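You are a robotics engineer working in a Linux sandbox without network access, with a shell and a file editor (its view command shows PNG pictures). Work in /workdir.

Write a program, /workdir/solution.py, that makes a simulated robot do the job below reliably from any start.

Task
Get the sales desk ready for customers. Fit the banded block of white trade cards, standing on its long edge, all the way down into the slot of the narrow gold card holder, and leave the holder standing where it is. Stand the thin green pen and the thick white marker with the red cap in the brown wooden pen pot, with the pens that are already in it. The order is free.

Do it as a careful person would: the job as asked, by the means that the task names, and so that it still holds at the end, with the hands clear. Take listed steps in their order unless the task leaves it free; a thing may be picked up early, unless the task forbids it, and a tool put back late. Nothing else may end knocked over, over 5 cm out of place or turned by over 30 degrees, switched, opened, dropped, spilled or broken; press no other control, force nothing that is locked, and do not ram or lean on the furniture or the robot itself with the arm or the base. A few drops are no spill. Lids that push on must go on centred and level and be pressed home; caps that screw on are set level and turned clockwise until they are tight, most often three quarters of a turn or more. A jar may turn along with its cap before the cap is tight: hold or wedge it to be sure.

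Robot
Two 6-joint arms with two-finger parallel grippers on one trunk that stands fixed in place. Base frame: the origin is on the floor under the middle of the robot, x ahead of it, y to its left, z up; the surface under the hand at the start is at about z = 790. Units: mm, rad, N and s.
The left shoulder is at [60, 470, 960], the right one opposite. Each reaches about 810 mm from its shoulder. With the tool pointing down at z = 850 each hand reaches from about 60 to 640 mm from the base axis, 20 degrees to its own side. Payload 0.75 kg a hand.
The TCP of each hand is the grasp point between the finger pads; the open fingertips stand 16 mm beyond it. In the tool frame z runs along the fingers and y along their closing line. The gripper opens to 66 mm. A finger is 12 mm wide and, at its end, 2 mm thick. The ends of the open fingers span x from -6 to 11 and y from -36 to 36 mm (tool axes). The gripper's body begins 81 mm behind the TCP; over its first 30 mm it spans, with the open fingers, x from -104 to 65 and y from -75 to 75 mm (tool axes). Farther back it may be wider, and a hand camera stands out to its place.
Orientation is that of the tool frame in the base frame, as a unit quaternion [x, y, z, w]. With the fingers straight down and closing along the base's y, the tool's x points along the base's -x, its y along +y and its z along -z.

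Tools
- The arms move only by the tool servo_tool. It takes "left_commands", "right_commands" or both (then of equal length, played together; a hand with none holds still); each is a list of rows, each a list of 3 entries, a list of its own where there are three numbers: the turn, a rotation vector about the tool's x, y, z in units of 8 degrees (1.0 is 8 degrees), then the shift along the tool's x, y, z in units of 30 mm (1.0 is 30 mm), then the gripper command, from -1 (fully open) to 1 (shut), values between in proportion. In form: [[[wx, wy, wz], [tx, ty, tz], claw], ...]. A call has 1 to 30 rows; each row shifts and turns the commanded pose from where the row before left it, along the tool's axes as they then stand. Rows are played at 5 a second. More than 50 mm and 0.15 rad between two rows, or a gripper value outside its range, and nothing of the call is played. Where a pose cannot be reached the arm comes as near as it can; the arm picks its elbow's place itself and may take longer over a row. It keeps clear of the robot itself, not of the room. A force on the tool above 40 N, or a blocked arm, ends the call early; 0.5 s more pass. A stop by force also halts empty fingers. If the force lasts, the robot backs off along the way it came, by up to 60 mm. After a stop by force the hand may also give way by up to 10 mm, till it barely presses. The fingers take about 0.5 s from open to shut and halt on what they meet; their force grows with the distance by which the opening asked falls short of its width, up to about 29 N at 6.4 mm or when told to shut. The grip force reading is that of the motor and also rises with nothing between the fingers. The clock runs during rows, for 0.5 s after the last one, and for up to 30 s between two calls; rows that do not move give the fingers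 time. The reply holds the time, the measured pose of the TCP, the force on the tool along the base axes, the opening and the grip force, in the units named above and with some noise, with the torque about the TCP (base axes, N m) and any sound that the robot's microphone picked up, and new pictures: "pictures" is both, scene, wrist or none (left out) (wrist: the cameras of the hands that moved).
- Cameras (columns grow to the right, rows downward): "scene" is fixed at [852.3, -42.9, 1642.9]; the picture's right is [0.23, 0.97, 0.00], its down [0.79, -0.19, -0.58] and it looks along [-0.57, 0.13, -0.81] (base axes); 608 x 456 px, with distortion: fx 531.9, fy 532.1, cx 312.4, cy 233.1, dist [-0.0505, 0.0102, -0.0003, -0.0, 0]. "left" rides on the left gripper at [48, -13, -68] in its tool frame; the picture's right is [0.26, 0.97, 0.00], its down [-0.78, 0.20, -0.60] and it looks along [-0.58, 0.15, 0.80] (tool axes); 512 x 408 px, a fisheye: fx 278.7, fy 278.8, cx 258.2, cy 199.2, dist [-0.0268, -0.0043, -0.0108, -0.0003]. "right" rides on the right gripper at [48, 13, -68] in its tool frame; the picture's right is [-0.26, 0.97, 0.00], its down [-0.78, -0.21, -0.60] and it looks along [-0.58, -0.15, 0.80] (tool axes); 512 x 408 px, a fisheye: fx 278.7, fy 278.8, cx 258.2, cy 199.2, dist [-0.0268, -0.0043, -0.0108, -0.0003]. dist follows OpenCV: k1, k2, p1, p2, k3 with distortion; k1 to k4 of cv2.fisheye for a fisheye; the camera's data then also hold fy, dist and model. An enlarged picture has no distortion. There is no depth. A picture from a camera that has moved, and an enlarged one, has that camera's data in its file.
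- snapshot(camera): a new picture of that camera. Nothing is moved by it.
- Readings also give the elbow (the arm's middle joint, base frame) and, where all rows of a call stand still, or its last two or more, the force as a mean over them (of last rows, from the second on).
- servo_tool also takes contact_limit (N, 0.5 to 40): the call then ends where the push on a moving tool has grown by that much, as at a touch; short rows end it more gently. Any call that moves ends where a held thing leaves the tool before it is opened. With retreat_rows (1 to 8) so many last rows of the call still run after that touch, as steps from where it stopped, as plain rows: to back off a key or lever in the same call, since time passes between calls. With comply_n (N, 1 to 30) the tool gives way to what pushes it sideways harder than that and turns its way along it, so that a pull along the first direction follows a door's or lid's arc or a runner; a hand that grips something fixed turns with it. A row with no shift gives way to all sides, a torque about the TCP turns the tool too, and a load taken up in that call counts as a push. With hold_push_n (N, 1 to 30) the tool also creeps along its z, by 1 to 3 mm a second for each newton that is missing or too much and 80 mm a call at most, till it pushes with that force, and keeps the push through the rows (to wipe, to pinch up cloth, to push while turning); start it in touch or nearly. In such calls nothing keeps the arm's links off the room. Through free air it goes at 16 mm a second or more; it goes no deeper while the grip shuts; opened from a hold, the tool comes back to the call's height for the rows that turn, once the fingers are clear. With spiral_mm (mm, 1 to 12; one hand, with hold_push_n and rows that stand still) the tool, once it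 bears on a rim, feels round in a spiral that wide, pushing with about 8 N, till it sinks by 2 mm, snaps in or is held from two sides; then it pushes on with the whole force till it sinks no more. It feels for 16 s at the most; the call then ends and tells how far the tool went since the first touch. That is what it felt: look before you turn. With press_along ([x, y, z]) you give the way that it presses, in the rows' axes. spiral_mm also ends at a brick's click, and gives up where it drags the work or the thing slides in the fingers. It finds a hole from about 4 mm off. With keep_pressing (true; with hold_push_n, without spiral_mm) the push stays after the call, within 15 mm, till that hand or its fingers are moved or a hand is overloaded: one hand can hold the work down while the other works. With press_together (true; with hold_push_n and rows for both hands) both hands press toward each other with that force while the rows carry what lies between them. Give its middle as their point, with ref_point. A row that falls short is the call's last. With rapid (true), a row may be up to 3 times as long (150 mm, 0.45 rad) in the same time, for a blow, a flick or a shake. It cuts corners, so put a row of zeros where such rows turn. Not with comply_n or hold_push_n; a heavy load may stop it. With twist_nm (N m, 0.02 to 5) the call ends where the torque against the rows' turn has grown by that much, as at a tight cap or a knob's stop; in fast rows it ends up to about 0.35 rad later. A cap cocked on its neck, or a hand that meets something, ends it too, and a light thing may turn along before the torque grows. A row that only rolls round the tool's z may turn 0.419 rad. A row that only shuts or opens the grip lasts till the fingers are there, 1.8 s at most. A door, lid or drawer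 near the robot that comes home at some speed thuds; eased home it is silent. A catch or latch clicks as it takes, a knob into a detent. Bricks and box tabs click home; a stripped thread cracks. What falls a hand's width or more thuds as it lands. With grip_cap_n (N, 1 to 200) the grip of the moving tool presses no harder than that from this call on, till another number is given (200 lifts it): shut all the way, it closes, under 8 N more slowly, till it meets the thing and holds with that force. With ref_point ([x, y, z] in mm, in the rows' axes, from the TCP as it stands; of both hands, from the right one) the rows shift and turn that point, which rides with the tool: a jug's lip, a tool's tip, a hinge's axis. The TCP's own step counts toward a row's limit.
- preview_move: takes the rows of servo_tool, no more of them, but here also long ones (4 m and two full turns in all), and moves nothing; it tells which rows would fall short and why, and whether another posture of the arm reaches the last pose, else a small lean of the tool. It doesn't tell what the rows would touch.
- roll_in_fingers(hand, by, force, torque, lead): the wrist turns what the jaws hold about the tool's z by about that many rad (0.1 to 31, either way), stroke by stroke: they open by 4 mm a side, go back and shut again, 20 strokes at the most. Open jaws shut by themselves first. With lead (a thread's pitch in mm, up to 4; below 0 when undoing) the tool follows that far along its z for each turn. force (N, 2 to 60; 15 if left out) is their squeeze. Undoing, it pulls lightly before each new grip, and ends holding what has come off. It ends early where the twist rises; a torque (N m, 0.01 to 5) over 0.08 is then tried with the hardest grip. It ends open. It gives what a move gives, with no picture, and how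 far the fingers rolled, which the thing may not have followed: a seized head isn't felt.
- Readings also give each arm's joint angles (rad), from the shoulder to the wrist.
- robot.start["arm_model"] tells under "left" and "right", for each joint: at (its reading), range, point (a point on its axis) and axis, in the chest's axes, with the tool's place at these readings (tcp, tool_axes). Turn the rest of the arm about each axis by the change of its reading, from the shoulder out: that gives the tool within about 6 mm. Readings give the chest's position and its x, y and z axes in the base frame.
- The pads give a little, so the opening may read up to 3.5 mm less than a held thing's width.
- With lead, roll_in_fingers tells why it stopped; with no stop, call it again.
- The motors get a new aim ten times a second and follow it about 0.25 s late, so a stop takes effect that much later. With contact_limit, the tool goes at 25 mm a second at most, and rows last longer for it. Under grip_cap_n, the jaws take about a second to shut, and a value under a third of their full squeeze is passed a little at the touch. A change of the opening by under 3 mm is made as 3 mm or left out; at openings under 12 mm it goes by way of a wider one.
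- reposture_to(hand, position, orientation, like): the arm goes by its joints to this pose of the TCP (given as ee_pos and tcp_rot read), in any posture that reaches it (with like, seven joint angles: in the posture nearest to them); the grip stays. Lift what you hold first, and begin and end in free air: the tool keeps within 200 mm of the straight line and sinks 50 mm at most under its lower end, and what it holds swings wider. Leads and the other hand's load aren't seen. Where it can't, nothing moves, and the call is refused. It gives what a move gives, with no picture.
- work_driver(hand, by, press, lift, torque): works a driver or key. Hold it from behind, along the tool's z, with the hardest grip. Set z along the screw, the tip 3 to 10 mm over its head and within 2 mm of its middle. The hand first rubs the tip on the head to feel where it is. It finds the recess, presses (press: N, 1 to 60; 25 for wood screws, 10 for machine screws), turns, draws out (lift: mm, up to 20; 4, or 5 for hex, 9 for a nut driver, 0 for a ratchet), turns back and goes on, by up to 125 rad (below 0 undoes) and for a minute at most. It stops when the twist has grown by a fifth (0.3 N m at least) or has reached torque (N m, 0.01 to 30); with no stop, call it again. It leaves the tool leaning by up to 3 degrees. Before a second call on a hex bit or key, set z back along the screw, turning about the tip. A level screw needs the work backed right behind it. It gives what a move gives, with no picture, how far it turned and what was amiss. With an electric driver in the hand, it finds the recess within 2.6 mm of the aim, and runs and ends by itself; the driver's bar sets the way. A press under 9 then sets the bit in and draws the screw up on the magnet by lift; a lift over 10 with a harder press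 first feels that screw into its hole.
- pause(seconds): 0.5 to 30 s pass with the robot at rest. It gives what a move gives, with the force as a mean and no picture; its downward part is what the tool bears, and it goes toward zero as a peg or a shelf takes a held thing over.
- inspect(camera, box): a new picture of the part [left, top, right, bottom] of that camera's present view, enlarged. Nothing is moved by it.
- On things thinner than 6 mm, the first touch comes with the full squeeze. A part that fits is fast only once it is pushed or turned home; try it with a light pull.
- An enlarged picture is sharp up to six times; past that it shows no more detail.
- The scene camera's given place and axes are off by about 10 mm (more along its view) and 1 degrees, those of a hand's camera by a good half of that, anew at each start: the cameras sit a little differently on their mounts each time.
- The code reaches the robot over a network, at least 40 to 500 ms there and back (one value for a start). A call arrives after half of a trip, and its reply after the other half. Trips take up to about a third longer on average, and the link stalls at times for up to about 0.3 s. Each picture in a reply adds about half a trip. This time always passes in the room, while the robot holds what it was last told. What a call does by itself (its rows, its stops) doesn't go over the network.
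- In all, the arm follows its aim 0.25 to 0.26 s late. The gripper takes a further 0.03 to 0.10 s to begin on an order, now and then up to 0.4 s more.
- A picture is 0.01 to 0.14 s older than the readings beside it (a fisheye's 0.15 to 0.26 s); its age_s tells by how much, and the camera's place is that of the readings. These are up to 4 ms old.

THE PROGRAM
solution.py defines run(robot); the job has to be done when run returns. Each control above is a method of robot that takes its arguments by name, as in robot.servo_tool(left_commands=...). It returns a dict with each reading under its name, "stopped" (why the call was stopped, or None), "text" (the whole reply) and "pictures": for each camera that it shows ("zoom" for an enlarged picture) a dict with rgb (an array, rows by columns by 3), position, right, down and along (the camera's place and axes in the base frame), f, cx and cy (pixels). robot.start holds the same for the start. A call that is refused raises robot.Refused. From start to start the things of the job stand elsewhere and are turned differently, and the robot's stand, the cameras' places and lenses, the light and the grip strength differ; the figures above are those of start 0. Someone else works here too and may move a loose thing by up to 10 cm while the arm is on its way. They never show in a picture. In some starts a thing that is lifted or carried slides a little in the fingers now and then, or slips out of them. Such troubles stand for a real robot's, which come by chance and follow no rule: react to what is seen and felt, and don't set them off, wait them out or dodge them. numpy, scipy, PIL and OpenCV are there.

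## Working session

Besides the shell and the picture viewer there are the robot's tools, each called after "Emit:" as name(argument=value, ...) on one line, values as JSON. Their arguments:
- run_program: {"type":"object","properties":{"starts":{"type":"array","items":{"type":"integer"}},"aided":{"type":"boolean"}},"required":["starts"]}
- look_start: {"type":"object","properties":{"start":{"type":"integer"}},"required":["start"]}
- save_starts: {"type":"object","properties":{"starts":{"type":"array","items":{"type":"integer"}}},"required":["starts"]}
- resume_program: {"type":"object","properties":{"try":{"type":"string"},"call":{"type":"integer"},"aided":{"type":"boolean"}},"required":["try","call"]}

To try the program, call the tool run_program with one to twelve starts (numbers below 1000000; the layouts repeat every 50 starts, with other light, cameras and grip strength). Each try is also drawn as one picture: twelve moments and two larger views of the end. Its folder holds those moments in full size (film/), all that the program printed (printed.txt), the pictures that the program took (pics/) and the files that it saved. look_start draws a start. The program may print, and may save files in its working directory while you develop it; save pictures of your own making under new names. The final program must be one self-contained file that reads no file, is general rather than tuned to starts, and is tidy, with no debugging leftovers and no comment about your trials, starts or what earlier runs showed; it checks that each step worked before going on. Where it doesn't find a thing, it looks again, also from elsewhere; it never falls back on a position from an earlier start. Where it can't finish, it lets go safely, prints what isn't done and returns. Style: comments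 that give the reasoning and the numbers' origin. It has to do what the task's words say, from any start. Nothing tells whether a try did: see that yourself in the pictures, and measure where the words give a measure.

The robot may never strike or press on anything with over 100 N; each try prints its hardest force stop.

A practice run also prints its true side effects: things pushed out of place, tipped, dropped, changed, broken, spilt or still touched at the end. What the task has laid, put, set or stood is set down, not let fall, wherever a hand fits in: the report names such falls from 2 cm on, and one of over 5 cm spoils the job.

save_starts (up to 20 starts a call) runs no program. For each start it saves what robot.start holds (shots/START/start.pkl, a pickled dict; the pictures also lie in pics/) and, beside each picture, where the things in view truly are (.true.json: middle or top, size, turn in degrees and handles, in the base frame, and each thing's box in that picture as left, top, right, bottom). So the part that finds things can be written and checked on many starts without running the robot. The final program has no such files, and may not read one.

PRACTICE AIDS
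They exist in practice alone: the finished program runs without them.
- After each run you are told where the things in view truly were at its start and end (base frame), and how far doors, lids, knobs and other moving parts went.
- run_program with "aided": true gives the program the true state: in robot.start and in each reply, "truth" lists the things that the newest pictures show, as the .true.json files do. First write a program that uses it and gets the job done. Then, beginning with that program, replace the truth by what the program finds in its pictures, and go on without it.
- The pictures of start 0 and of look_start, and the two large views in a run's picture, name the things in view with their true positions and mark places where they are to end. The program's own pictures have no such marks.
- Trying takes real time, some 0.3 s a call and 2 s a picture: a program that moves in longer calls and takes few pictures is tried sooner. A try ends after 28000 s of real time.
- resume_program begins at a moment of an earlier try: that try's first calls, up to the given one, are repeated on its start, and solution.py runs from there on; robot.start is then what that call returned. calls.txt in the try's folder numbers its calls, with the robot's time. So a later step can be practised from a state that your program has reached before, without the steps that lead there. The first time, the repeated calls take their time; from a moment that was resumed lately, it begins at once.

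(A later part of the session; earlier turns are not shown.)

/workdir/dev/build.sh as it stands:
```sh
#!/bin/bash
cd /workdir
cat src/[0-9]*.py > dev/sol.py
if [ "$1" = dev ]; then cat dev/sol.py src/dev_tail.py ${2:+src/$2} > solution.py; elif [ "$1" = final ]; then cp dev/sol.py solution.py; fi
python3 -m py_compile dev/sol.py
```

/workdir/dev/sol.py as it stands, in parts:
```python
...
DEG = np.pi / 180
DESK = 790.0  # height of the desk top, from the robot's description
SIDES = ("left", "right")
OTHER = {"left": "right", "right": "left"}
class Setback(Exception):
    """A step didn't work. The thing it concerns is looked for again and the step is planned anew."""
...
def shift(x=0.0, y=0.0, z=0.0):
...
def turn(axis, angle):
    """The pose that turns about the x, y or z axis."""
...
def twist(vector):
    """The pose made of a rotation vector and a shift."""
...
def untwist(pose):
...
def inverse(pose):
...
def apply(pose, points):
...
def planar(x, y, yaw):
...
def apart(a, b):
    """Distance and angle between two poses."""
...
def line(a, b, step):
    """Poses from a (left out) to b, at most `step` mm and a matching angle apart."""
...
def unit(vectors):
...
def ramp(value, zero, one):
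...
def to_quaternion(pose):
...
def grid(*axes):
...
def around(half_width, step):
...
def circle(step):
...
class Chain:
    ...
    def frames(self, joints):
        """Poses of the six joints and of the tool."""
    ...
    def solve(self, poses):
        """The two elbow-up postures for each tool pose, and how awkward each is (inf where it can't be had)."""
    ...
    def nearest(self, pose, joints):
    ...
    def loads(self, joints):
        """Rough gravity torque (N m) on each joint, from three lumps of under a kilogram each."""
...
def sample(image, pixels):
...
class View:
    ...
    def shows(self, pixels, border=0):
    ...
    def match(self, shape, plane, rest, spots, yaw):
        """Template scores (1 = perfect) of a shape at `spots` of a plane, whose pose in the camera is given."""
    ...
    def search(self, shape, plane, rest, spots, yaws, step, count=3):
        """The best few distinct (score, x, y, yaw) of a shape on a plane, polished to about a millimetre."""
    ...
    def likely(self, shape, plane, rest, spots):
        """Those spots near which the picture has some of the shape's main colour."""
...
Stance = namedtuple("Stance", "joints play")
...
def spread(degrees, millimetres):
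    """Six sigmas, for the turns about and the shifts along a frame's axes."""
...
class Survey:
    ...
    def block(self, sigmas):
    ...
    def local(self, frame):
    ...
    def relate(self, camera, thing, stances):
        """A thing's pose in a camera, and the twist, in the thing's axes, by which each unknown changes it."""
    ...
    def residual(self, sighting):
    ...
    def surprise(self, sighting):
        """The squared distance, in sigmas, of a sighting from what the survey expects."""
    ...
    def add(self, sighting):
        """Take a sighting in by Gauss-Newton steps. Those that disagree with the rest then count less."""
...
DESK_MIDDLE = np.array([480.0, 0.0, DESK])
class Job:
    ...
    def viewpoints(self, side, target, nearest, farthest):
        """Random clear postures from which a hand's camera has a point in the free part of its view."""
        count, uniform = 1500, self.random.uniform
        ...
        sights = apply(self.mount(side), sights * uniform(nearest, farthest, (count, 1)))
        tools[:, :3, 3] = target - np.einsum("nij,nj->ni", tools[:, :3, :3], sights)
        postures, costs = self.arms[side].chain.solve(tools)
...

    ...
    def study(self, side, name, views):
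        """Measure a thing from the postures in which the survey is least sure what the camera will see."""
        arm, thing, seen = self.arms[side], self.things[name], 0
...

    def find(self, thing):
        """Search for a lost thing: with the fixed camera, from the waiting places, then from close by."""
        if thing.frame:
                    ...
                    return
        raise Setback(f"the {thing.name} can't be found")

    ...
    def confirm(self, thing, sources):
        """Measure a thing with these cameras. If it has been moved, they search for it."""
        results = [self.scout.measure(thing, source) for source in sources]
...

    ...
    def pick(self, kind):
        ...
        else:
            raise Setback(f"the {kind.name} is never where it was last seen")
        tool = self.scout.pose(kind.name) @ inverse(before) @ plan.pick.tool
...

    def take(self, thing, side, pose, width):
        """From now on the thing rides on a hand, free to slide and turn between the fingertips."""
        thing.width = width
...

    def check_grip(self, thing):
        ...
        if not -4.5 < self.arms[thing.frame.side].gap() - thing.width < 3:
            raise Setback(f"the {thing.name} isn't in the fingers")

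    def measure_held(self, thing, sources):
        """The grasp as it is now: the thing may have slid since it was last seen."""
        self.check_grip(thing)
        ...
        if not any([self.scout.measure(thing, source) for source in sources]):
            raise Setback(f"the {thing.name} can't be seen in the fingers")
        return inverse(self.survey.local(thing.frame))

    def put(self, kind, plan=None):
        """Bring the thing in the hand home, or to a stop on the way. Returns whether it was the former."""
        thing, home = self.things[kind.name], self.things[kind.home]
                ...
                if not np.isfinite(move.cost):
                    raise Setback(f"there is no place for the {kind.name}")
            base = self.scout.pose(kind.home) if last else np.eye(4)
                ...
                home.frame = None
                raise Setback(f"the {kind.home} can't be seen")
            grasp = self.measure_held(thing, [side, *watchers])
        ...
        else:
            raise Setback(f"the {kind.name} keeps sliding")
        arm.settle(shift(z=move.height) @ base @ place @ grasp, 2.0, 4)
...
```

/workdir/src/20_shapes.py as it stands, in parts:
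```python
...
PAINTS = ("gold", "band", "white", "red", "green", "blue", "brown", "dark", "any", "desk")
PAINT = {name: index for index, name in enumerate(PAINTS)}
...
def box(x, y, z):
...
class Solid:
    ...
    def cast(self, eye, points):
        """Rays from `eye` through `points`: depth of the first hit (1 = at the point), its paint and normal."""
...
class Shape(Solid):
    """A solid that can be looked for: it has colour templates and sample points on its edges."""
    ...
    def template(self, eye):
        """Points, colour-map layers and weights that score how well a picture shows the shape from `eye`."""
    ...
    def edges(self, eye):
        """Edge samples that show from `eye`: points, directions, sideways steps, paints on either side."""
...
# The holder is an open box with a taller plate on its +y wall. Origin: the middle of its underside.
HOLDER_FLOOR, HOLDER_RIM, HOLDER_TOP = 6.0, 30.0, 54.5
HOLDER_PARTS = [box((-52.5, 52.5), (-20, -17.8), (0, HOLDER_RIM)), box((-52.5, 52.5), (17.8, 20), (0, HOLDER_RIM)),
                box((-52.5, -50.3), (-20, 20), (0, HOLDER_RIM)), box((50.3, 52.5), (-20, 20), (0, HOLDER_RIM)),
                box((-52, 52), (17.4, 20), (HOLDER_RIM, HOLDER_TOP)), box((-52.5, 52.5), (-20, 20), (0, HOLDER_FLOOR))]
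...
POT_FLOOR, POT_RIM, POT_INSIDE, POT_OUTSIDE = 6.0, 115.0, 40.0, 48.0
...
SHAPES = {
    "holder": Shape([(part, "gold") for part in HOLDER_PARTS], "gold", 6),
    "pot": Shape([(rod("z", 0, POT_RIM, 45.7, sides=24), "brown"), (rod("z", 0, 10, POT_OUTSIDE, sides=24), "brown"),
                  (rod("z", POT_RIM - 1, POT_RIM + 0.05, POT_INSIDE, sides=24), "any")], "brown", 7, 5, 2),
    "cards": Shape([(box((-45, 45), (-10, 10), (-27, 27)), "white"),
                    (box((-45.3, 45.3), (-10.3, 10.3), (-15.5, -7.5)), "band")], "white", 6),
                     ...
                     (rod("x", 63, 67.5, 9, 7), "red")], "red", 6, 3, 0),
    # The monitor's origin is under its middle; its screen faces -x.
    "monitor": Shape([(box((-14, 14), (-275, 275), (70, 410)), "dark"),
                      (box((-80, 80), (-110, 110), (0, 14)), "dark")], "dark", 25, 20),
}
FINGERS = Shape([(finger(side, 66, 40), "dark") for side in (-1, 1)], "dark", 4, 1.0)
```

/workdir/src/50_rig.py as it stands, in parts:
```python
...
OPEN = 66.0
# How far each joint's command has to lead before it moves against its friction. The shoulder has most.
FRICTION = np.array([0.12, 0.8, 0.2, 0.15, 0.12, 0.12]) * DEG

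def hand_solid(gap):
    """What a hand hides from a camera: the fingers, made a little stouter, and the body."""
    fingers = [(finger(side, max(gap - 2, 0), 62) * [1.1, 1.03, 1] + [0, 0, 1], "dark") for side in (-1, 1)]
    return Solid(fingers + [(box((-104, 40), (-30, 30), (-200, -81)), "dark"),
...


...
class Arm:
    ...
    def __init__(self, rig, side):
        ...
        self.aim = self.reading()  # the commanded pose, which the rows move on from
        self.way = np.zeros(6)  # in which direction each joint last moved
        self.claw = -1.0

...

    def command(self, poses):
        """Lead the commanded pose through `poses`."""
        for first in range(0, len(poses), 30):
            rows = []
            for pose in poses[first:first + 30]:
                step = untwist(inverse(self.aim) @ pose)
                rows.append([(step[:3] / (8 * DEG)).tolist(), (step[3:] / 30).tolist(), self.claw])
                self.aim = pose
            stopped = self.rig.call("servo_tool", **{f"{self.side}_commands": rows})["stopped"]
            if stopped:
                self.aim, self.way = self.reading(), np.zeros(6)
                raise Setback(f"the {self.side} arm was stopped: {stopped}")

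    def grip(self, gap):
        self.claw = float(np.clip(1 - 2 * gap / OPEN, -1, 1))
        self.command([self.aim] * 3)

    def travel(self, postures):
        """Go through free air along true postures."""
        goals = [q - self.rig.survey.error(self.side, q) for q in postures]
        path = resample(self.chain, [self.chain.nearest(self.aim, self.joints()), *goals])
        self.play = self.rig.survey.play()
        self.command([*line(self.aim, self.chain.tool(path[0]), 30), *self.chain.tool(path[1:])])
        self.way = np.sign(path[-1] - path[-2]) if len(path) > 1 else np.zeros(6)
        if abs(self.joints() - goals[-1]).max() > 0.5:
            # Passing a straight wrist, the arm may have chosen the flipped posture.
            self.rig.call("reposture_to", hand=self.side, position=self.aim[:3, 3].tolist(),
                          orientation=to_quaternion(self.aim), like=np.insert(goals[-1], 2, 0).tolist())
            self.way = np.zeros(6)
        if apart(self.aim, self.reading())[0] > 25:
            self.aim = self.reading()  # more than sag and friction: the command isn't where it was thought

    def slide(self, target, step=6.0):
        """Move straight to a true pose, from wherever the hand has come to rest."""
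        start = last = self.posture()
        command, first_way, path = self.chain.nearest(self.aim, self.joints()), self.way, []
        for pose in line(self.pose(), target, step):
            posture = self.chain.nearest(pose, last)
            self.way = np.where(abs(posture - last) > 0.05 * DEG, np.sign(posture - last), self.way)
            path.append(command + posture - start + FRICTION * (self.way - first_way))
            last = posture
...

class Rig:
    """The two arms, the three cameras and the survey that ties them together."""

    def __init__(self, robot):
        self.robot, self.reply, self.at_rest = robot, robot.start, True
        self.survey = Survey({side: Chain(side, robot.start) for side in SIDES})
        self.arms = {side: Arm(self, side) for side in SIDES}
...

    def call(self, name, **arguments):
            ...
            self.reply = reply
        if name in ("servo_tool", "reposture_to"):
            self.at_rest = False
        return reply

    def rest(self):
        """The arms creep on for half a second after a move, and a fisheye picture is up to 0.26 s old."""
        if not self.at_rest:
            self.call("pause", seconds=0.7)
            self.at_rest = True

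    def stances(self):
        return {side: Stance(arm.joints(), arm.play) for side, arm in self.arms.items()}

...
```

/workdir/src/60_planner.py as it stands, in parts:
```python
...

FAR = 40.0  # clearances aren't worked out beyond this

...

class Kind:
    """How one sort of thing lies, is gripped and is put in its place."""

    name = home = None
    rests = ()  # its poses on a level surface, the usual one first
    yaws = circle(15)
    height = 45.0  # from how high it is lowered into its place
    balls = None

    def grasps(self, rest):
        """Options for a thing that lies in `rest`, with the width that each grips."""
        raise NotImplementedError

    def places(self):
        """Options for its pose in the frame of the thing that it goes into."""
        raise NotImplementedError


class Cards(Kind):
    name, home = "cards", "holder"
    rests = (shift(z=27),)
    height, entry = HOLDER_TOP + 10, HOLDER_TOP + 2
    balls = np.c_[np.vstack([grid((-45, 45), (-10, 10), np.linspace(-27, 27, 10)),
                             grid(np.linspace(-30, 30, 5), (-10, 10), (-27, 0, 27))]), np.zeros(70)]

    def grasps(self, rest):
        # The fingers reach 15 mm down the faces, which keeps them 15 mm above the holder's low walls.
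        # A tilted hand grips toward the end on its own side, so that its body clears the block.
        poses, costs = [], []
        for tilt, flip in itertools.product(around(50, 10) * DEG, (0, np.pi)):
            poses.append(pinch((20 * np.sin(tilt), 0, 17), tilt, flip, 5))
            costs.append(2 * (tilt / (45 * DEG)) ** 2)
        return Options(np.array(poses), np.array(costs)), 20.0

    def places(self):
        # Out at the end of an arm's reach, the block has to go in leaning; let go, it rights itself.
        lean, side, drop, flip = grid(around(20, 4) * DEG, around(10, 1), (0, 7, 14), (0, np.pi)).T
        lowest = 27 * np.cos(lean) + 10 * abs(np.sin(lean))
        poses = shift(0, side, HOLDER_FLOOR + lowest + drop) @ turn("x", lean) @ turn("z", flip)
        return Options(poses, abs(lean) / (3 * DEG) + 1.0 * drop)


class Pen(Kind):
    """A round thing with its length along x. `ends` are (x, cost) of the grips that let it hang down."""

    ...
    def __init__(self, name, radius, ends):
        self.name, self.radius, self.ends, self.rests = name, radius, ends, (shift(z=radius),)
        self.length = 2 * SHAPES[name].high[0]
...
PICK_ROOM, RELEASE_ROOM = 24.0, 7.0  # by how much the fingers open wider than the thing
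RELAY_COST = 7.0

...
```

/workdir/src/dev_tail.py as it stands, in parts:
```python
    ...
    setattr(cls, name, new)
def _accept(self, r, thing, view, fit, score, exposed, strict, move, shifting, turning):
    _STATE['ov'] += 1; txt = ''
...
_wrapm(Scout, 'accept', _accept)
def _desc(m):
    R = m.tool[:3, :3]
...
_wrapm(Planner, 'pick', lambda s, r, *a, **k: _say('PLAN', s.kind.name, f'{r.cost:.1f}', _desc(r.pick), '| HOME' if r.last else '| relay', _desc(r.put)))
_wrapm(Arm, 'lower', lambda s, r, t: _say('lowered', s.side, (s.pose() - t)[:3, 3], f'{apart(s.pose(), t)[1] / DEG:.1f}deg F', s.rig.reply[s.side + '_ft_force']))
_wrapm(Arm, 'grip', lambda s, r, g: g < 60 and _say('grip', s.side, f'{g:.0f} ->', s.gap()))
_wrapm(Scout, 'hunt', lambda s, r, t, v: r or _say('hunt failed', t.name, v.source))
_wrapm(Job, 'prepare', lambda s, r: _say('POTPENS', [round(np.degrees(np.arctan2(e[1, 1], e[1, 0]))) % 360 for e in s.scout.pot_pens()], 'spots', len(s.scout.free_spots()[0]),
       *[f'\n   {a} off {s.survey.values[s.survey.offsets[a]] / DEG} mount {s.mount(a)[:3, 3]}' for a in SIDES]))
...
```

```bash
cd /workdir; cp -r src dev/src_006; python3 - <<'E'
import re
def sub(path, old, new):
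    s=open(path).read(); assert s.count(old)==1,(path,old,s.count(old)); open(path,'w').write(s.replace(old,new))
def between(path, a, b, new):
    s=open(path).read(); i=s.index(a); j=s.index(b,i) if b else len(s); open(path,'w').write(s[:i]+new+s[j:])

p='src/20_shapes.py'
sub(p,"= 6.0, 30.0, 54.5","= 3.0, 30.0, 54.5")
between(p,"    # The monitor's origin","FINGERS =",'''}
# The monitor's origin is under its middle; its screen faces -x.
MONITOR = Shape([(box((-18, 18), (-275, 275), (65, 410)), "dark"), (box((-80, 80), (-110, 110), (0, 35)), "dark")],
                "dark", 30, 20)
''')

p='src/50_rig.py'
between(p,"# How far each joint's","\n\ndef hand_solid",'''# Friction holds a joint until its command leads it by this much, and by 0.08 degrees more for each N m
# that it bears: half the width of the loops that the joints' readings show in slow moves to and fro.
DEAD_BAND = np.array([0.14, 0.53, 0.17, 0.2, 0.24, 0.16]) * DEG
''')
sub(p,"        self.way = np.zeros(6)  # in which direction each joint last moved\n","        self.lead = np.zeros(6)  # by how much each joint's command is ahead of it\n")
between(p,"    def command(self, poses):","class Rig:",'''    def command(self, poses):
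        """Lead the commanded pose through `poses`, in rows within the limits of 50 mm and 0.15 rad."""
        poses = [pose for a, b in zip([self.aim, *poses], poses) for pose in line(a, b, 36)]
        for first in range(0, len(poses), 30):
            rows = []
            for pose in poses[first:first + 30]:
                step = (untwist(inverse(self.aim) @ pose) / np.repeat([8 * DEG, 30], 3)).round(6).tolist()
                rows.append([step[:3], step[3:], self.claw])
                self.aim = pose
            stopped = self.rig.call("servo_tool", **{f"{self.side}_commands": rows})["stopped"]
            if stopped:
                self.aim, self.lead = self.reading(), np.zeros(6)
                raise Setback(f"the {self.side} arm was stopped: {stopped}")

    def grip(self, gap):
        self.claw = float(np.clip(1 - 2 * gap / OPEN, -1, 1))
        self.command([self.aim] * 2)

    def relax(self):
        """Take the lead off the joints. Under it they would creep on by a millimetre a second."""
        if self.lead.any():
            joints, self.lead = self.chain.nearest(self.aim, self.joints()) - self.lead, np.zeros(6)
            self.command([self.chain.tool(joints)])

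    def follow(self, postures, learning, limit):
        """Play true postures, one a row, with each joint's command a dead band ahead of it.

        Of what each joint misses in the end, up to `limit`, the share `learning` is put down to the
        commanded pose not being where it was thought to be.
        """
        goals, leads = [self.joints()], []
        held, way, error = self.joints(), np.zeros(6), self.error()
        for posture in postures:
            goal = posture - self.rig.survey.error(self.side, posture - error, self.play)
            moving = abs(goal - held) > 0.06 * DEG  # one step of the readings
            way, held = np.where(moving, np.sign(goal - held), way), np.where(moving, goal, held)
            goals.append(goal)
            leads.append(way * (DEAD_BAND + 0.08 * DEG * abs(self.chain.loads(goal))))
        commands = np.array(goals) + [leads[0], *leads]  # the first row only takes up the slack
        self.command(self.chain.tool(commands))
        miss, self.lead = self.joints() - goals[-1], leads[-1]
        if abs(miss).max() < 0.5:
            self.aim = self.chain.tool(commands[-1] + learning * np.clip(miss, -limit, limit))
        else:
            # Passing a straight wrist, the arm has chosen the flipped posture.
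            self.rig.call("reposture_to", hand=self.side, position=self.aim[:3, 3].tolist(),
                          orientation=to_quaternion(self.aim), like=np.insert(goals[-1], 2, 0).tolist())

    def travel(self, postures):
        """Go through free air along true postures."""
        self.play = self.rig.survey.play()
        self.follow(resample(self.chain, [self.posture(), *postures]), 0.8, np.inf)

    def slide(self, target, step=6.0):
        """Move straight to a true pose. A hand that is held up must not learn to push much harder."""
        postures = [self.posture()]
        for pose in line(self.pose(), target, step):
            postures.append(self.chain.nearest(pose, postures[-1]))
        self.follow(postures[1:], 0.5, 0.6 * DEG)

    def miss(self, target):
        """How far the hand is from a pose. An angle counts by what it does 110 mm away, at a pen's foot."""
        distance, angle = apart(self.pose(), target)
        return max(distance, 110 * angle)

    def settle(self, target, tolerance, tries=3):
        for _ in range(tries):
            if self.miss(target) > tolerance:
                self.slide(target)

    def lower(self, target):
        """Go down in short stages, so that a hand that meets something can't press hard or stray far.

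        The commands scatter by 0.4 mm and the dead bands are known to 0.1 degrees, so a free hand ends
        within 2 or 3 mm of its aim.
        """
        for stage in line(self.pose(), target, 20):
            self.slide(stage)
            if self.miss(stage) < 7:
                self.settle(stage, 2.2, 2)
            if self.miss(stage) > 5:
                raise Setback(f"the {self.side} hand is held up on its way down")


''')
sub(p,"        self.robot, self.reply, self.at_rest = robot, robot.start, True\n","        self.robot, self.reply = robot, robot.start\n")
sub(p,'''        if name in ("servo_tool", "reposture_to"):
            self.at_rest = False
''','')
between(p,"    def rest(self):","    def stances",'''    def rest(self):
        """Bring both arms to a standstill. That also outlasts the age of a picture, up to 0.26 s."""
        for arm in self.arms.values():
            arm.relax()

''')

p='src/60_planner.py'
between(p,"class Kind:","class Pen(Kind)",'''class Kind:
    """How one sort of thing lies, is gripped and is put in its place."""

    name = home = None
    rests = ()  # its poses on a level surface, those that are closest to its goal first
    height = entry = None  # from how high it is lowered into its place, and where it is about to enter
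    balls = None

    def grasps(self, rest):
        """Options for a thing that lies in `rest`, and the width that they grip."""
        raise NotImplementedError

    def places(self):
        """Options for its pose in the frame of the thing that it goes into."""
        raise NotImplementedError

    def is_seated(self, pose):
        """Is this pose, in the frame of the thing that it goes into, all the way in?"""
        raise NotImplementedError

    def nearest_rest(self, pose):
        return max(self.rests, key=lambda rest: rest[2, :3] @ pose[2, :3])


class Cards(Kind):
    name, home = "cards", "holder"
    # On a long edge, on an end and on a face; either way up.
    rests = [shift(z=height) @ turn(axis, angle * DEG) for height, axis, angle in (
        (27, "x", 0), (27, "x", 180), (45, "y", 90), (45, "y", -90), (10, "x", 90), (10, "x", -90))]
    height, entry = HOLDER_TOP + 12, HOLDER_TOP + 4
    balls = np.c_[np.vstack([grid((-45, 45), (-10, 10), np.linspace(-27, 27, 10)),
                             grid(np.linspace(-30, 30, 5), (-10, 10), (-27, 0, 27))]), np.zeros(70)]

    def grasps(self, rest):
        """A toppled block is stood on an end and then on its edge, each time by a hand tilted half way."""
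        up, level = rest[2, :3].round(), inverse(rest) @ shift(*rest[:3, 3])
        halfway = np.array([35, 45, 55]) * DEG
        tilts = around(50, 10) * DEG if up[2] else up[0] * halfway if up[0] else np.r_[halfway, -halfway]
        poses, costs = [], []
        for tilt, flip in itertools.product(tilts, (0, np.pi)):
            if up[1]:
                poses.append(level @ pinch((24 * np.sign(tilt), 0, 0), tilt, flip, 3))
            else:
                # The fingers reach 15 mm down the faces, which keeps them 12 mm above the holder's low walls.
                # A tilted hand grips toward the end on its own side, so that its body clears the block.
                poses.append((level if up[2] else np.eye(4)) @ pinch((20 * np.sin(tilt), 0, 17), tilt, flip, 5))
            costs.append(2 * (tilt / (45 * DEG)) ** 2 if up[2] else 0)
        return Options(np.array(poses), np.array(costs)), 54.0 if up[1] else 20.0

    def places(self):
        # Out at the end of an arm's reach, the block has to go in leaning; let go, it rights itself.
        lean, side, drop, over, flip = grid(around(20, 4) * DEG, around(10, 1), (0, 7, 14), (0, np.pi), (0, np.pi)).T
        lowest = 27 * np.cos(lean) + 10 * abs(np.sin(lean))
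        poses = shift(0, side, HOLDER_FLOOR + lowest + drop) @ turn("x", lean + over) @ turn("z", flip)
        return Options(poses, abs(lean) / (3 * DEG) + 1.0 * drop)

    def is_seated(self, pose):
        # Caught on the rim, it would stand 27 mm higher at one end or at both.
        ends = apply(pose, [[-45, 0, 0], [45, 0, 0]])
        return (abs(ends - [0, 0, HOLDER_FLOOR + 27]) < [62, 15, 9]).all() and abs(pose[2, 2]) > 0.9


''')
sub(p,'''        return Options(np.array(poses), np.array(costs))


KINDS''','''        return Options(np.array(poses), np.array(costs))

    def is_seated(self, pose):
        return np.hypot(*pose[:2, 3]) < POT_OUTSIDE and pose[2, 3] < POT_FLOOR + self.length / 2 + 20


KINDS''')
sub(p,"(shift(z=radius),)","[shift(z=radius)]")
between(p,"RELAY_COST = 7.0",None,'''RELAY_COST = 7.0  # a stop on the desk counts as much as passing something at 3 mm
DEAD_END_COST = 30.0  # for a stop from which one more move doesn't get the thing home


class Planner:
    """Finds the cheapest way to bring one thing home, with stops on the desk to change the grasp."""

    def __init__(self, kind, chains, obstacles, home, free_spots):
        self.kind, self.chains, self.obstacles, self.free_spots = kind, chains, obstacles, free_spots
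        self.known_stations = {}
        poses, costs = kind.places()
        poses = home @ poses
        for z in np.linspace(0, kind.height, 7):
            costs = costs + tightness(clearance(shift(z=z) @ poses, kind.balls, obstacles, 0)) * (1 if z == 0 else 0.05)
        if isinstance(kind, Pen):
            # Keep the best two places in each sector of the pot; at each the hand may face any way.
            azimuths = np.arctan2(*(poses[:, :2, 3] - home[:2, 3]).T)
            sectors = np.round(azimuths / (20 * DEG)) + 100 * (poses[:, 2, 0] > 0)
            order = np.argsort(costs)
            keep = np.concatenate([order[sectors[order] == sector][:2] for sector in np.unique(sectors)])
            poses = (poses[keep][:, None] @ turn("x", circle(10))).reshape(-1, 4, 4)
            costs = np.repeat(costs[keep], len(circle(10)))
        self.places = Options(poses[np.isfinite(costs)], costs[np.isfinite(costs)])

    def best(self, side, options, grasp, height, gap, backing=False):
        """The best move of a hand with this grasp to one of the thing's poses in `options`."""
        tools = options.poses @ grasp
        usable = tools[:, 2, 2] < -0.3  # the fingers point downward
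        if not usable.any():
            return Move(np.inf, side, None, height, None)
        costs, postures = rate(self.chains[side], tools[usable], height, hand_balls(min(gap, OPEN)), self.obstacles,
                               backing)
        costs = costs + options.costs[usable]
        return Move(costs.min(), side, tools[usable][costs.argmin()], height, postures[costs.argmin()])

    def homing(self, side, grasp, width):
        return self.best(side, self.places, grasp, self.kind.height, width + RELEASE_ROOM / 2, True)

    def stations(self, rest):
        """Poses on the bare desk, each with the cost of bringing the thing home from there."""
        spots, costs = self.free_spots
        yaws = circle(15)
        poses = (shift(*spots.T, DESK)[:, None] @ turn("z", yaws) @ rest).reshape(-1, 4, 4)
        room = clearance(poses, self.kind.balls, self.obstacles, 0)
        costs = np.repeat(costs, len(yaws)) + 3 * ramp(room, FAR, 20) + RELAY_COST
        poses, costs = poses[room > 20], costs[room > 20]
        grasps, width = self.kind.grasps(rest)
        onward = DEAD_END_COST + 0.03 * np.linalg.norm(poses[:, :3, 3] - DESK_MIDDLE, axis=1)
        for side in SIDES:
            homing = grasps.costs + [self.homing(side, grasp, width).cost for grasp in grasps.poses]
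            for g in np.argsort(homing)[:min(8, np.isfinite(homing).sum())]:
                picking, _ = rate(self.chains[side], poses @ grasps.poses[g], PICK_HEIGHT,
                                  hand_balls(min(width + PICK_ROOM, OPEN)), self.obstacles)
                onward = np.minimum(onward, picking + homing[g])
        # The best ones may all be out of the first hand's reach, so a sample of the others stays too.
        order = np.argsort(costs + onward)
        keep = np.r_[order[:400], order[400::5]]
        return Options(poses[keep], (costs + onward)[keep])

    def stop(self, side, grasp, width):
        """The best move to a station, in the first way of resting that this grasp allows."""
        index = int(np.argmax([(rest @ grasp)[2, 2] < -0.5 for rest in self.kind.rests]))
        if index not in self.known_stations:
            self.known_stations[index] = self.stations(self.kind.rests[index])
        return self.best(side, self.known_stations[index], grasp, PICK_HEIGHT, width + PICK_ROOM)

    def onward(self, side, grasp, width, relay=True):
        """The best move of a hand that holds the thing so, and whether that brings it home."""
        homing = self.homing(side, grasp, width)
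        stop = self.stop(side, grasp, width) if relay and homing.cost > RELAY_COST else homing
        return (stop, False) if stop.cost < homing.cost else (homing, True)

    def pick(self, pose):
        """The best pick of the thing at `pose`, with the move that is to follow."""
        if not len(self.places.costs):
            raise Setback(f"there is no room in the {self.kind.home}")
        rest = self.kind.nearest_rest(pose)
        grasps, width = self.kind.grasps(rest)
        # A hand that leans sideways reaches farther. The thing turns to match the fingers as they shut.
        leans = around(20, 5) * DEG
        picks = []
        for side, (grasp, cost) in itertools.product(SIDES, zip(*grasps)):
            axis = np.cross(grasp[:3, 1], rest[2, :3])
            poses = np.array([pose @ twist([*axis * lean, 0, 0, 0]) for lean in leans])
            move = self.best(side, Options(poses, cost + abs(leans) / (2.5 * DEG)), grasp, PICK_HEIGHT,
                             width + PICK_ROOM)
            if np.isfinite(move.cost):
                picks.append((move, grasp))
        best = Plan(np.inf, None, None, None, None, None)
        for relay in (False, True):
            for move, grasp in sorted(picks, key=lambda each: each[0].cost):
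                # A way with a stop has two more moves, which seldom cost less than 9 with the last one.
                if move.cost + relay * (RELAY_COST + 9) < best.cost:
                    put, last = self.onward(move.side, grasp, width, relay)
                    if move.cost + put.cost < best.cost:
                        best = Plan(move.cost + put.cost, move, grasp, width, put, last)
        if not np.isfinite(best.cost):
            raise Setback(f"no hand can bring the {self.kind.name} to the {self.kind.home}")
        return best


''')
sub(p,'FAR = 40.0  # clearances','DESK_MIDDLE = np.array([480.0, 0.0, DESK])  # of the part that both hands reach\nFAR = 40.0  # clearances')
E
cat > src/70_scout.py <<'E'
# ---------------------------------------------------------------------------------------------------
# Finding and measuring the things
# ---------------------------------------------------------------------------------------------------

# The part of the desk that the hands can work on, in steps that are half as wide as the thinnest thing.
SEARCH_AREA = grid(np.arange(250, 720, 5), np.arange(-520, 420, 5))
# Directions round the pot, and points on a pen that leans on the rim there: it stands 12 mm from the
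# middle, leans out by 11 degrees and ends 35 mm over the rim.
POT_RAYS = turn("z", circle(3))
POT_PEN_HEIGHTS = np.array([11, 124, 131, 138, 145, 150])
POT_PEN = np.c_[12 + 0.194 * (POT_PEN_HEIGHTS - POT_FLOOR), np.zeros(6), POT_PEN_HEIGHTS]

# The best match of a thing's template near its expected place: the move (x, y, yaw) that leads there,
# the share of the thing that the camera can see, and how well that share matches (1 = perfectly).
Glimpse = namedtuple("Glimpse", "view move exposed quality")


class Thing:
    """Its frame is None while it is lost. `rest` is its pose on the plane in which it is free to move."""

    def __init__(self, name, rests=(np.eye(4),)):
        self.name, self.shape, self.rests = name, SHAPES[name], rests
        self.frame, self.rest = None, rests[0]

    def hand(self):
        return self.frame and self.frame.side


class Scout:
    def __init__(self, rig):
        self.rig, self.survey = rig, rig.survey
        self.things = {name: Thing(name) for name in ("holder", "pot")}
        self.things.update({kind.name: Thing(kind.name, kind.rests) for kind in KINDS})
        self.wide_views = list(rig.first_views.values())
        self.pot_gaps = np.zeros(len(POT_RAYS), bool)  # where no pen leans, as far as has been seen
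        self.monitor = None

    def pose(self, name):
        return self.rig.pose(self.things[name].frame)

    def desk_in(self, view):
        return inverse(self.rig.pose(self.rig.cameras[view.source], view.stances)) @ shift(z=DESK)

    def expect(self, thing, pose, rest, degrees, millimetres, side=None, loose=1):
        """Start afresh from a guess that is this good within the plane of `rest`, and tight across it."""
        axes = abs(rest[:3, :3].T)
        sigmas = spread(axes @ [0.3 * loose, 0.3 * loose, degrees], axes @ [millimetres, millimetres, 0.4 * loose])
        thing.frame, thing.rest = self.survey.frame(pose, sigmas, side), rest
        if thing.name == "pot":
            self.pot_gaps[:] = False

    def moved(self, thing, move):
        return self.survey.local(thing.frame) @ inverse(thing.rest) @ planar(*move) @ thing.rest

    def cover(self, source, thing, stances=None):
        """A test for points in a camera's frame: does a hand or another thing hide them?"""
        stances = stances or self.rig.stances()
        camera = self.rig.pose(self.rig.cameras[source], stances)
        solids = [(other.shape, self.rig.pose(other.frame, stances))
                  for other in self.things.values() if other.frame and other is not thing]
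        for side, arm in self.rig.arms.items():
            joints, play = stances[side]
            solids.append((hand_solid(arm.gap()), arm.chain.tool(joints + self.survey.error(side, joints, play))))
        if self.monitor is not None:
            solids.append((MONITOR, self.monitor))
        solids = [(solid, inverse(pose) @ camera) for solid, pose in solids]
        return lambda points: np.any([solid.cast(pose[:3, 3], apply(pose, points))[0] < 0.997
                                      for solid, pose in solids], axis=0)

    def exposed(self, source, thing, stances=None):
        """The share of a thing's template that a camera can see."""
        pose, _ = self.survey.relate(self.rig.cameras[source], thing.frame, stances or self.rig.stances())
        points, layers, weights = thing.shape.template(inverse(pose)[:3, 3])
        seen, whole = apply(pose, points), self.rig.first_views[source]
        shown = whole.shows(whole.pixels(seen)) & (seen[:, 2] > 20) & ~self.cover(source, thing, stances)(seen)
        return weights[(layers < len(PAINTS)) & shown].sum()

    def glimpse(self, thing, source, reach=None, least=0.2):
        """Search a close-up for a thing, around where it is expected. None if too little of it would show."""
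        self.rig.rest()
        shape, exposed = thing.shape, self.exposed(source, thing)
        if exposed < least:
            return None
        pose, sigmas = self.survey.expect(self.rig.cameras[source], thing.frame, self.rig.stances())
        swing = 10 * DEG if reach else min(3 * abs(thing.rest[2, :3]) @ sigmas[:3] + 4 * DEG, 35 * DEG)
        reach = reach or min(3 * sigmas[3:].max() + 7, 70)
        margin = 0.7 * reach + (45 if thing.name == "pot" else 5)  # the pens in the pot are wanted too
        view = self.rig.zoom(source, apply(pose, grid(*zip(shape.low - margin, shape.high + margin))))
        yaws = [0.0] if thing.name == "pot" else around(swing, 4 * DEG)
        spots = grid(around(reach, 3), around(reach, 3))
        score, *move = view.search(shape, pose @ inverse(thing.rest), thing.rest, spots, yaws, 3, 2)[0]
        return Glimpse(view, move, exposed, (score + 0.15 * (1 - exposed)) / exposed)

    def measure(self, thing, source, reach=None, strict=False):
        """Look at a thing where it is expected. True: measured. False: it isn't there. None: can't tell."""
        glimpse = self.glimpse(thing, source, reach)
        if glimpse is None:
            return None
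        view, camera = glimpse.view, self.rig.cameras[source]
        pose, sigmas = self.survey.expect(camera, thing.frame, view.stances)
        fit = self.outline(thing, glimpse, pose, sigmas) if glimpse.quality > (0.5 if strict else 0.4) else None
        if fit is None or fit.share < (0.55 if strict else 0.45) or fit.count < 25:
            return False if glimpse.exposed > 0.5 and glimpse.quality < 0.35 else None
        sighting = self.survey.sighting(camera, thing.frame, view.stances, fit)
        x, y, yaw = glimpse.move
        far = np.hypot(x, y) > 3 * sigmas[3:].max() + 3 or abs(yaw) > 3 * abs(thing.rest[2, :3]) @ sigmas[:3] + 4 * DEG
        if far and self.survey.surprise(sighting) > 40:
            self.expect(thing, self.moved(thing, glimpse.move), thing.rest, 6, 15, thing.hand())
            sighting = sighting._replace(thing=thing.frame)
        self.survey.add(sighting)
        if thing.name == "pot":
            self.note_gaps(view, fit.pose)
        return True

    def outline(self, thing, glimpse, expected, sigmas):
        """The best of several edge fits, from where the template matched and from where it was expected."""
        found = expected @ inverse(thing.rest) @ planar(*glimpse.move) @ thing.rest
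        doubt = np.minimum(1.5 * sigmas, spread(3, 15)) + spread(0.4, 1.5)
        hidden = self.cover(glimpse.view.source, thing)
        fits = [glimpse.view.fit(thing.shape, start, doubt, hidden, window)
                for start, window in ((found, 5), (found, 2.5), (found, 1.2), (expected, 2.5))]
        return max((fit for fit in fits if fit), key=lambda fit: fit.share * fit.count ** 0.3, default=None)

    def hunt(self, thing, view, rests=None):
        """Search a whole picture for a thing on the desk, and take a closer look at the best candidates."""
        plane = self.desk_in(view)
        yaws = [0.0] if thing.name == "pot" else circle(10)
        candidates = []
        for rest in rests or thing.rests:
            spots = view.likely(thing.shape, plane, rest, SEARCH_AREA)
            if len(spots):
                candidates += [(*found, rest) for found in view.search(thing.shape, plane, rest, spots, yaws, 5, 6)]
        for score, x, y, yaw, rest in sorted(candidates, key=lambda each: -each[0])[:4]:
            if score > 0.2:
                self.expect(thing, shift(z=DESK) @ planar(x, y, yaw) @ rest, rest, 10, 60)
                if self.measure(thing, view.source, reach=12, strict=True):
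                    return True
        thing.frame = None
        return False

    def measure_fingers(self, side):
        """The open fingers in the first picture tell where on the hand its camera sits."""
        view, camera = self.rig.first_views[side], self.rig.cameras[side]
        frame = self.survey.frame(np.eye(4), spread(0.01, 0.01), side)
        pose, sigmas = self.survey.expect(camera, frame, view.stances)

        def beyond_tips(points):
            return apply(inverse(pose), points)[:, 2] < -12

        starts = [pose @ shift(x, y) for x, y in grid((-7, 0, 7), (-7, 0, 7))]
        fits = [view.fit(FINGERS, start, sigmas, beyond_tips, 7) for start in starts]
        fit = max((fit for fit in fits if fit), key=lambda fit: fit.count, default=None)
        if fit and fit.share > 0.4:
            self.survey.add(self.survey.sighting(camera, frame, view.stances, fit))

    def find_monitor(self):
        """The monitor is where all wide pictures together show the most of a dark panel on a foot."""
        spots = grid(np.arange(500, 950, 10), np.arange(-550, 200, 15))
        tiles, scores = np.floor(spots / [60, 150]), np.zeros(len(spots))
        for view, tile in itertools.product(self.wide_views, np.unique(tiles, axis=0)):
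            group = (tiles == tile).all(1)
            scores[group] += view.match(MONITOR, self.desk_in(view), np.eye(4), spots[group], 0)
        self.monitor = shift(*spots[scores.argmax()], DESK)

    def note_gaps(self, view, pot):
        """No pen leans where the desk shows through. A shiny clip is pale too, but not 6 mm wide."""
        seen = apply(pot @ POT_RAYS, POT_PEN[1:5])
        pixels = view.pixels(seen)
        room = cv2.distanceTransform((view.colours[PAINT["desk"]] > 0.4).astype(np.uint8), cv2.DIST_L2, 5)
        free = sample(room, pixels) * np.linalg.norm(seen, axis=2) / view.lens["f"] > 3
        self.pot_gaps |= (free & view.shows(pixels)).sum(1) >= 2

    def pot_pens(self):
        """Rods, in the pot's frame, wherever a pen may lean. Its middle is 6 degrees or more from a gap."""
        near_gap = np.any([np.roll(self.pot_gaps, k) for k in (-2, -1, 0, 1, 2)], axis=0)
        narrow = ~self.pot_gaps & np.all([np.roll(near_gap, k) for k in (-2, -1, 0, 1, 2)], axis=0)
        narrow &= ~np.roll(self.pot_gaps, 1) & ~np.roll(self.pot_gaps, -1)
        return apply(POT_RAYS[~near_gap | narrow], POT_PEN[[0, -1]])

    def free_spots(self):
        """Places with bare desk all round them, each with a cost that keeps away from the desk's edges."""
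        xs, ys = np.arange(200, 760, 10), np.arange(-500, 400, 10)
        spots = grid(xs, ys)
        bare = np.zeros(len(spots), bool)
        for view in self.wide_views:
            pixels = view.pixels(apply(self.desk_in(view), np.c_[spots, np.zeros(len(spots))]))
            bare |= (sample(view.colours[PAINT["desk"]], pixels[None])[0] > 0.5) & view.shows(pixels)
        # Specks of desk colour elsewhere go; holes (things, glints) are filled.
        bare = cv2.morphologyEx(bare.reshape(len(xs), -1).astype(np.uint8), cv2.MORPH_OPEN, np.ones((3, 3), np.uint8))
        bare = np.pad(binary_fill_holes(bare), 1).astype(np.uint8)
        inland = 10 * cv2.distanceTransform(bare, cv2.DIST_L2, 5)[1:-1, 1:-1].ravel()
        keep = (inland >= 85) & (spots[:, 0] % 30 == 0) & (spots[:, 1] % 30 == 0) & (abs(spots[:, 1]) < 220)
        return spots[keep], 3 * ramp(inland[keep], 130, 85)

    def obstacles(self, without=None):
        """The robot's stand, the monitor and the things on the desk. The goods behind the pot are fenced off."""
        obstacles = [block_obstacle(np.eye(4), box((-300, 190), (-700, 700), (0, 900)))]
        if self.monitor is not None:
            obstacles += [block_obstacle(self.monitor, corners) for corners, _ in MONITOR.parts]
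        for name, thing in self.things.items():
            if not thing.frame or thing.hand() or name == without:
                continue
            pose = self.pose(name)
            if name == "holder":
                obstacles += [block_obstacle(pose, corners) for corners in HOLDER_PARTS[:5]]
            elif name == "pot":
                half = np.array([POT_OUTSIDE - POT_INSIDE, 0, POT_RIM]) / 2
                obstacles.append(Obstacle(pose @ shift(z=half[2]), half, 0, POT_INSIDE + half[0]))
                obstacles += [rod_obstacle(*apply(pose, ends), 5.5) for ends in self.pot_pens()]
                obstacles.append(block_obstacle(shift(*pose[:3, 3]), box((50, 400), (70, 600), (0, 400))))
            elif name == "cards":
                obstacles.append(block_obstacle(pose, thing.shape.corners))
            else:
                radius = thing.shape.high[1]
                obstacles.append(Obstacle(pose, np.array([thing.shape.high[0] - radius, 0, 0]), radius, 0))
        return obstacles


E
cat > src/80_job.py <<'E'
# ---------------------------------------------------------------------------------------------------
# The job
# ---------------------------------------------------------------------------------------------------

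# Where an idle hand waits and watches: on its own side, over everything on the desk, short of the monitor.
WAITING = {"left": (290, 360, 1040), "right": (290, -360, 1040)}
CAMERAS = ("scene", *SIDES)


class Job:
    def __init__(self, robot):
        self.rig = Rig(robot)
        self.scout, self.survey, self.arms = Scout(self.rig), self.rig.survey, self.rig.arms
        self.things = self.scout.things
        self.random = np.random.default_rng(0)
        self.widths = {}  # across which each thing was last gripped
        self.seats = {}  # the pose of each thing that has been put home, in the frame of its home

    # Getting about

    def load(self, side):
        return next((kind for kind in KINDS if self.things[kind.name].hand() == side), None)

    def obstacles(self, side, careful):
        """All that a hand has to keep off: the other arm too and, if careful, the height of any lost thing."""
        other = self.arms[OTHER[side]]
        _, _, elbow, _, wrist, _, tool = other.chain.frames(other.posture())
        obstacles = self.scout.obstacles() + [rod_obstacle(*apply(tool, [[-15, 0, -70], [-15, 0, -130]]), 100),
                                              rod_obstacle(wrist[:3, 3], elbow[:3, 3], 60)]
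        heights = [160 if name == "pot" else 60 for name, thing in self.things.items() if not thing.frame]
        if careful and heights:
            obstacles.append(block_obstacle(shift(z=DESK), box((0, 900), (-900, 900), (0, max(heights)))))
        return obstacles

    def go(self, side, posture, careful=True):
        arm, load = self.arms[side], self.load(side)
        balls = hand_balls(arm.gap())
        if load:
            balls = np.vstack([balls, carried(self.survey.local(self.things[load.name].frame), load.balls)])
        if abs(arm.posture() - posture).max() > 3 * DEG:
            arm.travel(find_route(arm, posture, balls, self.obstacles(side, careful)))

    def mount(self, side):
        return self.survey.local(self.rig.cameras[side])

    def wait(self, side, target=DESK_MIDDLE):
        """Take a hand to its waiting place, with `target` in the part of its view that the fingers leave."""
        arm = self.arms[side]
        yaw, pitch = grid(around(120, 5) * DEG, np.arange(0, 70, 5) * DEG).T
        tools = shift(*WAITING[side]) @ turn("z", yaw) @ turn("y", np.pi - pitch)
        postures, costs = arm.chain.solve(tools)
        sights = unit(apply(inverse(tools @ self.mount(side)), target))
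        costs = 0.05 * costs[:, 0] + np.linalg.norm(sights - unit(np.array([0, -0.25, 1])), axis=1)
        if abs(arm.posture() - postures[costs.argmin(), 0]).max() > 8 * DEG:
            self.go(side, postures[costs.argmin(), 0])
        if arm.claw > -1 and not self.load(side):
            arm.grip(OPEN)

    def viewpoints(self, side, target, nearest, farthest):
        """Random clear postures from which a hand's camera has a point in the free part of its view."""
        count, uniform = 1500, self.random.uniform
        tools = (turn("z", uniform(-np.pi, np.pi, count)) @ turn("y", np.pi + uniform(-0.7, 1.0, count))
                 @ turn("x", uniform(-0.5, 0.5, count)))
        sights = unit(np.c_[uniform(-0.2, 0.2, count), uniform(-0.45, -0.05, count), np.ones(count)])
        sights = apply(self.mount(side), sights * uniform(nearest, farthest, (count, 1)))
        tools[:, :3, 3] = target - np.einsum("nij,nj->ni", tools[:, :3, :3], sights)
        postures, costs = self.arms[side].chain.solve(tools)
        keep = (costs[:, 0] < 2) & (abs(postures[:, 0, 3]) < 1.3) & (tools[:, 2, 3] > DESK + 105)
        gaps = clearance(tools[keep], hand_balls(OPEN) + [0, 0, 0, 15], self.obstacles(side, True))
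        return postures[keep, 0][gaps > 35][:80]

    # Surveying

    def study(self, side, name, views):
        """Measure a thing from the postures in which the survey is least sure what the camera will see."""
        arm, thing, seen = self.arms[side], self.things[name], 0
        for _ in range(views + 3):
            if seen == views:
                break
            self.find(thing)
            self.wait(OTHER[side])
            target = apply(self.scout.pose(name), thing.shape.middle)
            best, best_worth = None, 0
            for posture in self.viewpoints(side, target, 150 + thing.shape.radius / 2, 330):
                stances = {**self.rig.stances(), side: Stance(posture - arm.error(), arm.play)}
                _, sigmas = self.survey.expect(self.rig.cameras[side], thing.frame, stances)
                worth = np.linalg.norm(sigmas[3:]) * self.scout.exposed(side, thing, stances) ** 3
                worth /= 4 + np.linalg.norm(posture - arm.posture())
                if worth > best_worth:
                    best, best_worth = posture, worth
            if best is None:
                break
            self.go(side, best)
            result = self.scout.measure(thing, side)
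            seen += bool(result)
            if result is False and not self.scout.measure(thing, "scene"):
                thing.frame = None
            if result and name == "holder" and self.things["cards"].frame:
                self.scout.measure(self.things["cards"], side)

    def find(self, thing):
        """Search for a lost thing: with the fixed camera, from the waiting places, then from close by."""
        if thing.frame:
            return
        for side in SIDES:
            self.wait(side)
        if any(self.scout.hunt(thing, self.rig.snapshot(source)) for source in CAMERAS):
            return
        for y, x in itertools.product((250, 60, -130, -330), (400, 570)):
            side = "left" if y > 0 else "right"
            side = OTHER[side] if self.load(side) else side
            self.wait(OTHER[side])
            postures = self.viewpoints(side, np.array([x, y, DESK]), 280, 380)
            if len(postures):
                self.go(side, postures[abs(postures - self.arms[side].posture()).sum(1).argmin()])
                if self.scout.hunt(thing, self.rig.snapshot(side)):
                    return
        raise Setback(f"the {thing.name} can't be found")

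    def confirm(self, thing, sources):
        """Measure a thing with these cameras. If it has been moved, they search for it."""
        results = [self.scout.measure(thing, source) for source in sources]
        if any(results):
            return True
        if False in results:
            return any(self.scout.hunt(thing, self.rig.snapshot(source)) for source in sources)
        return False

    def prepare(self):
        """Find the things, and learn the errors of each arm by looking at the holder from many sides."""
        for side in SIDES:
            self.scout.measure_fingers(side)
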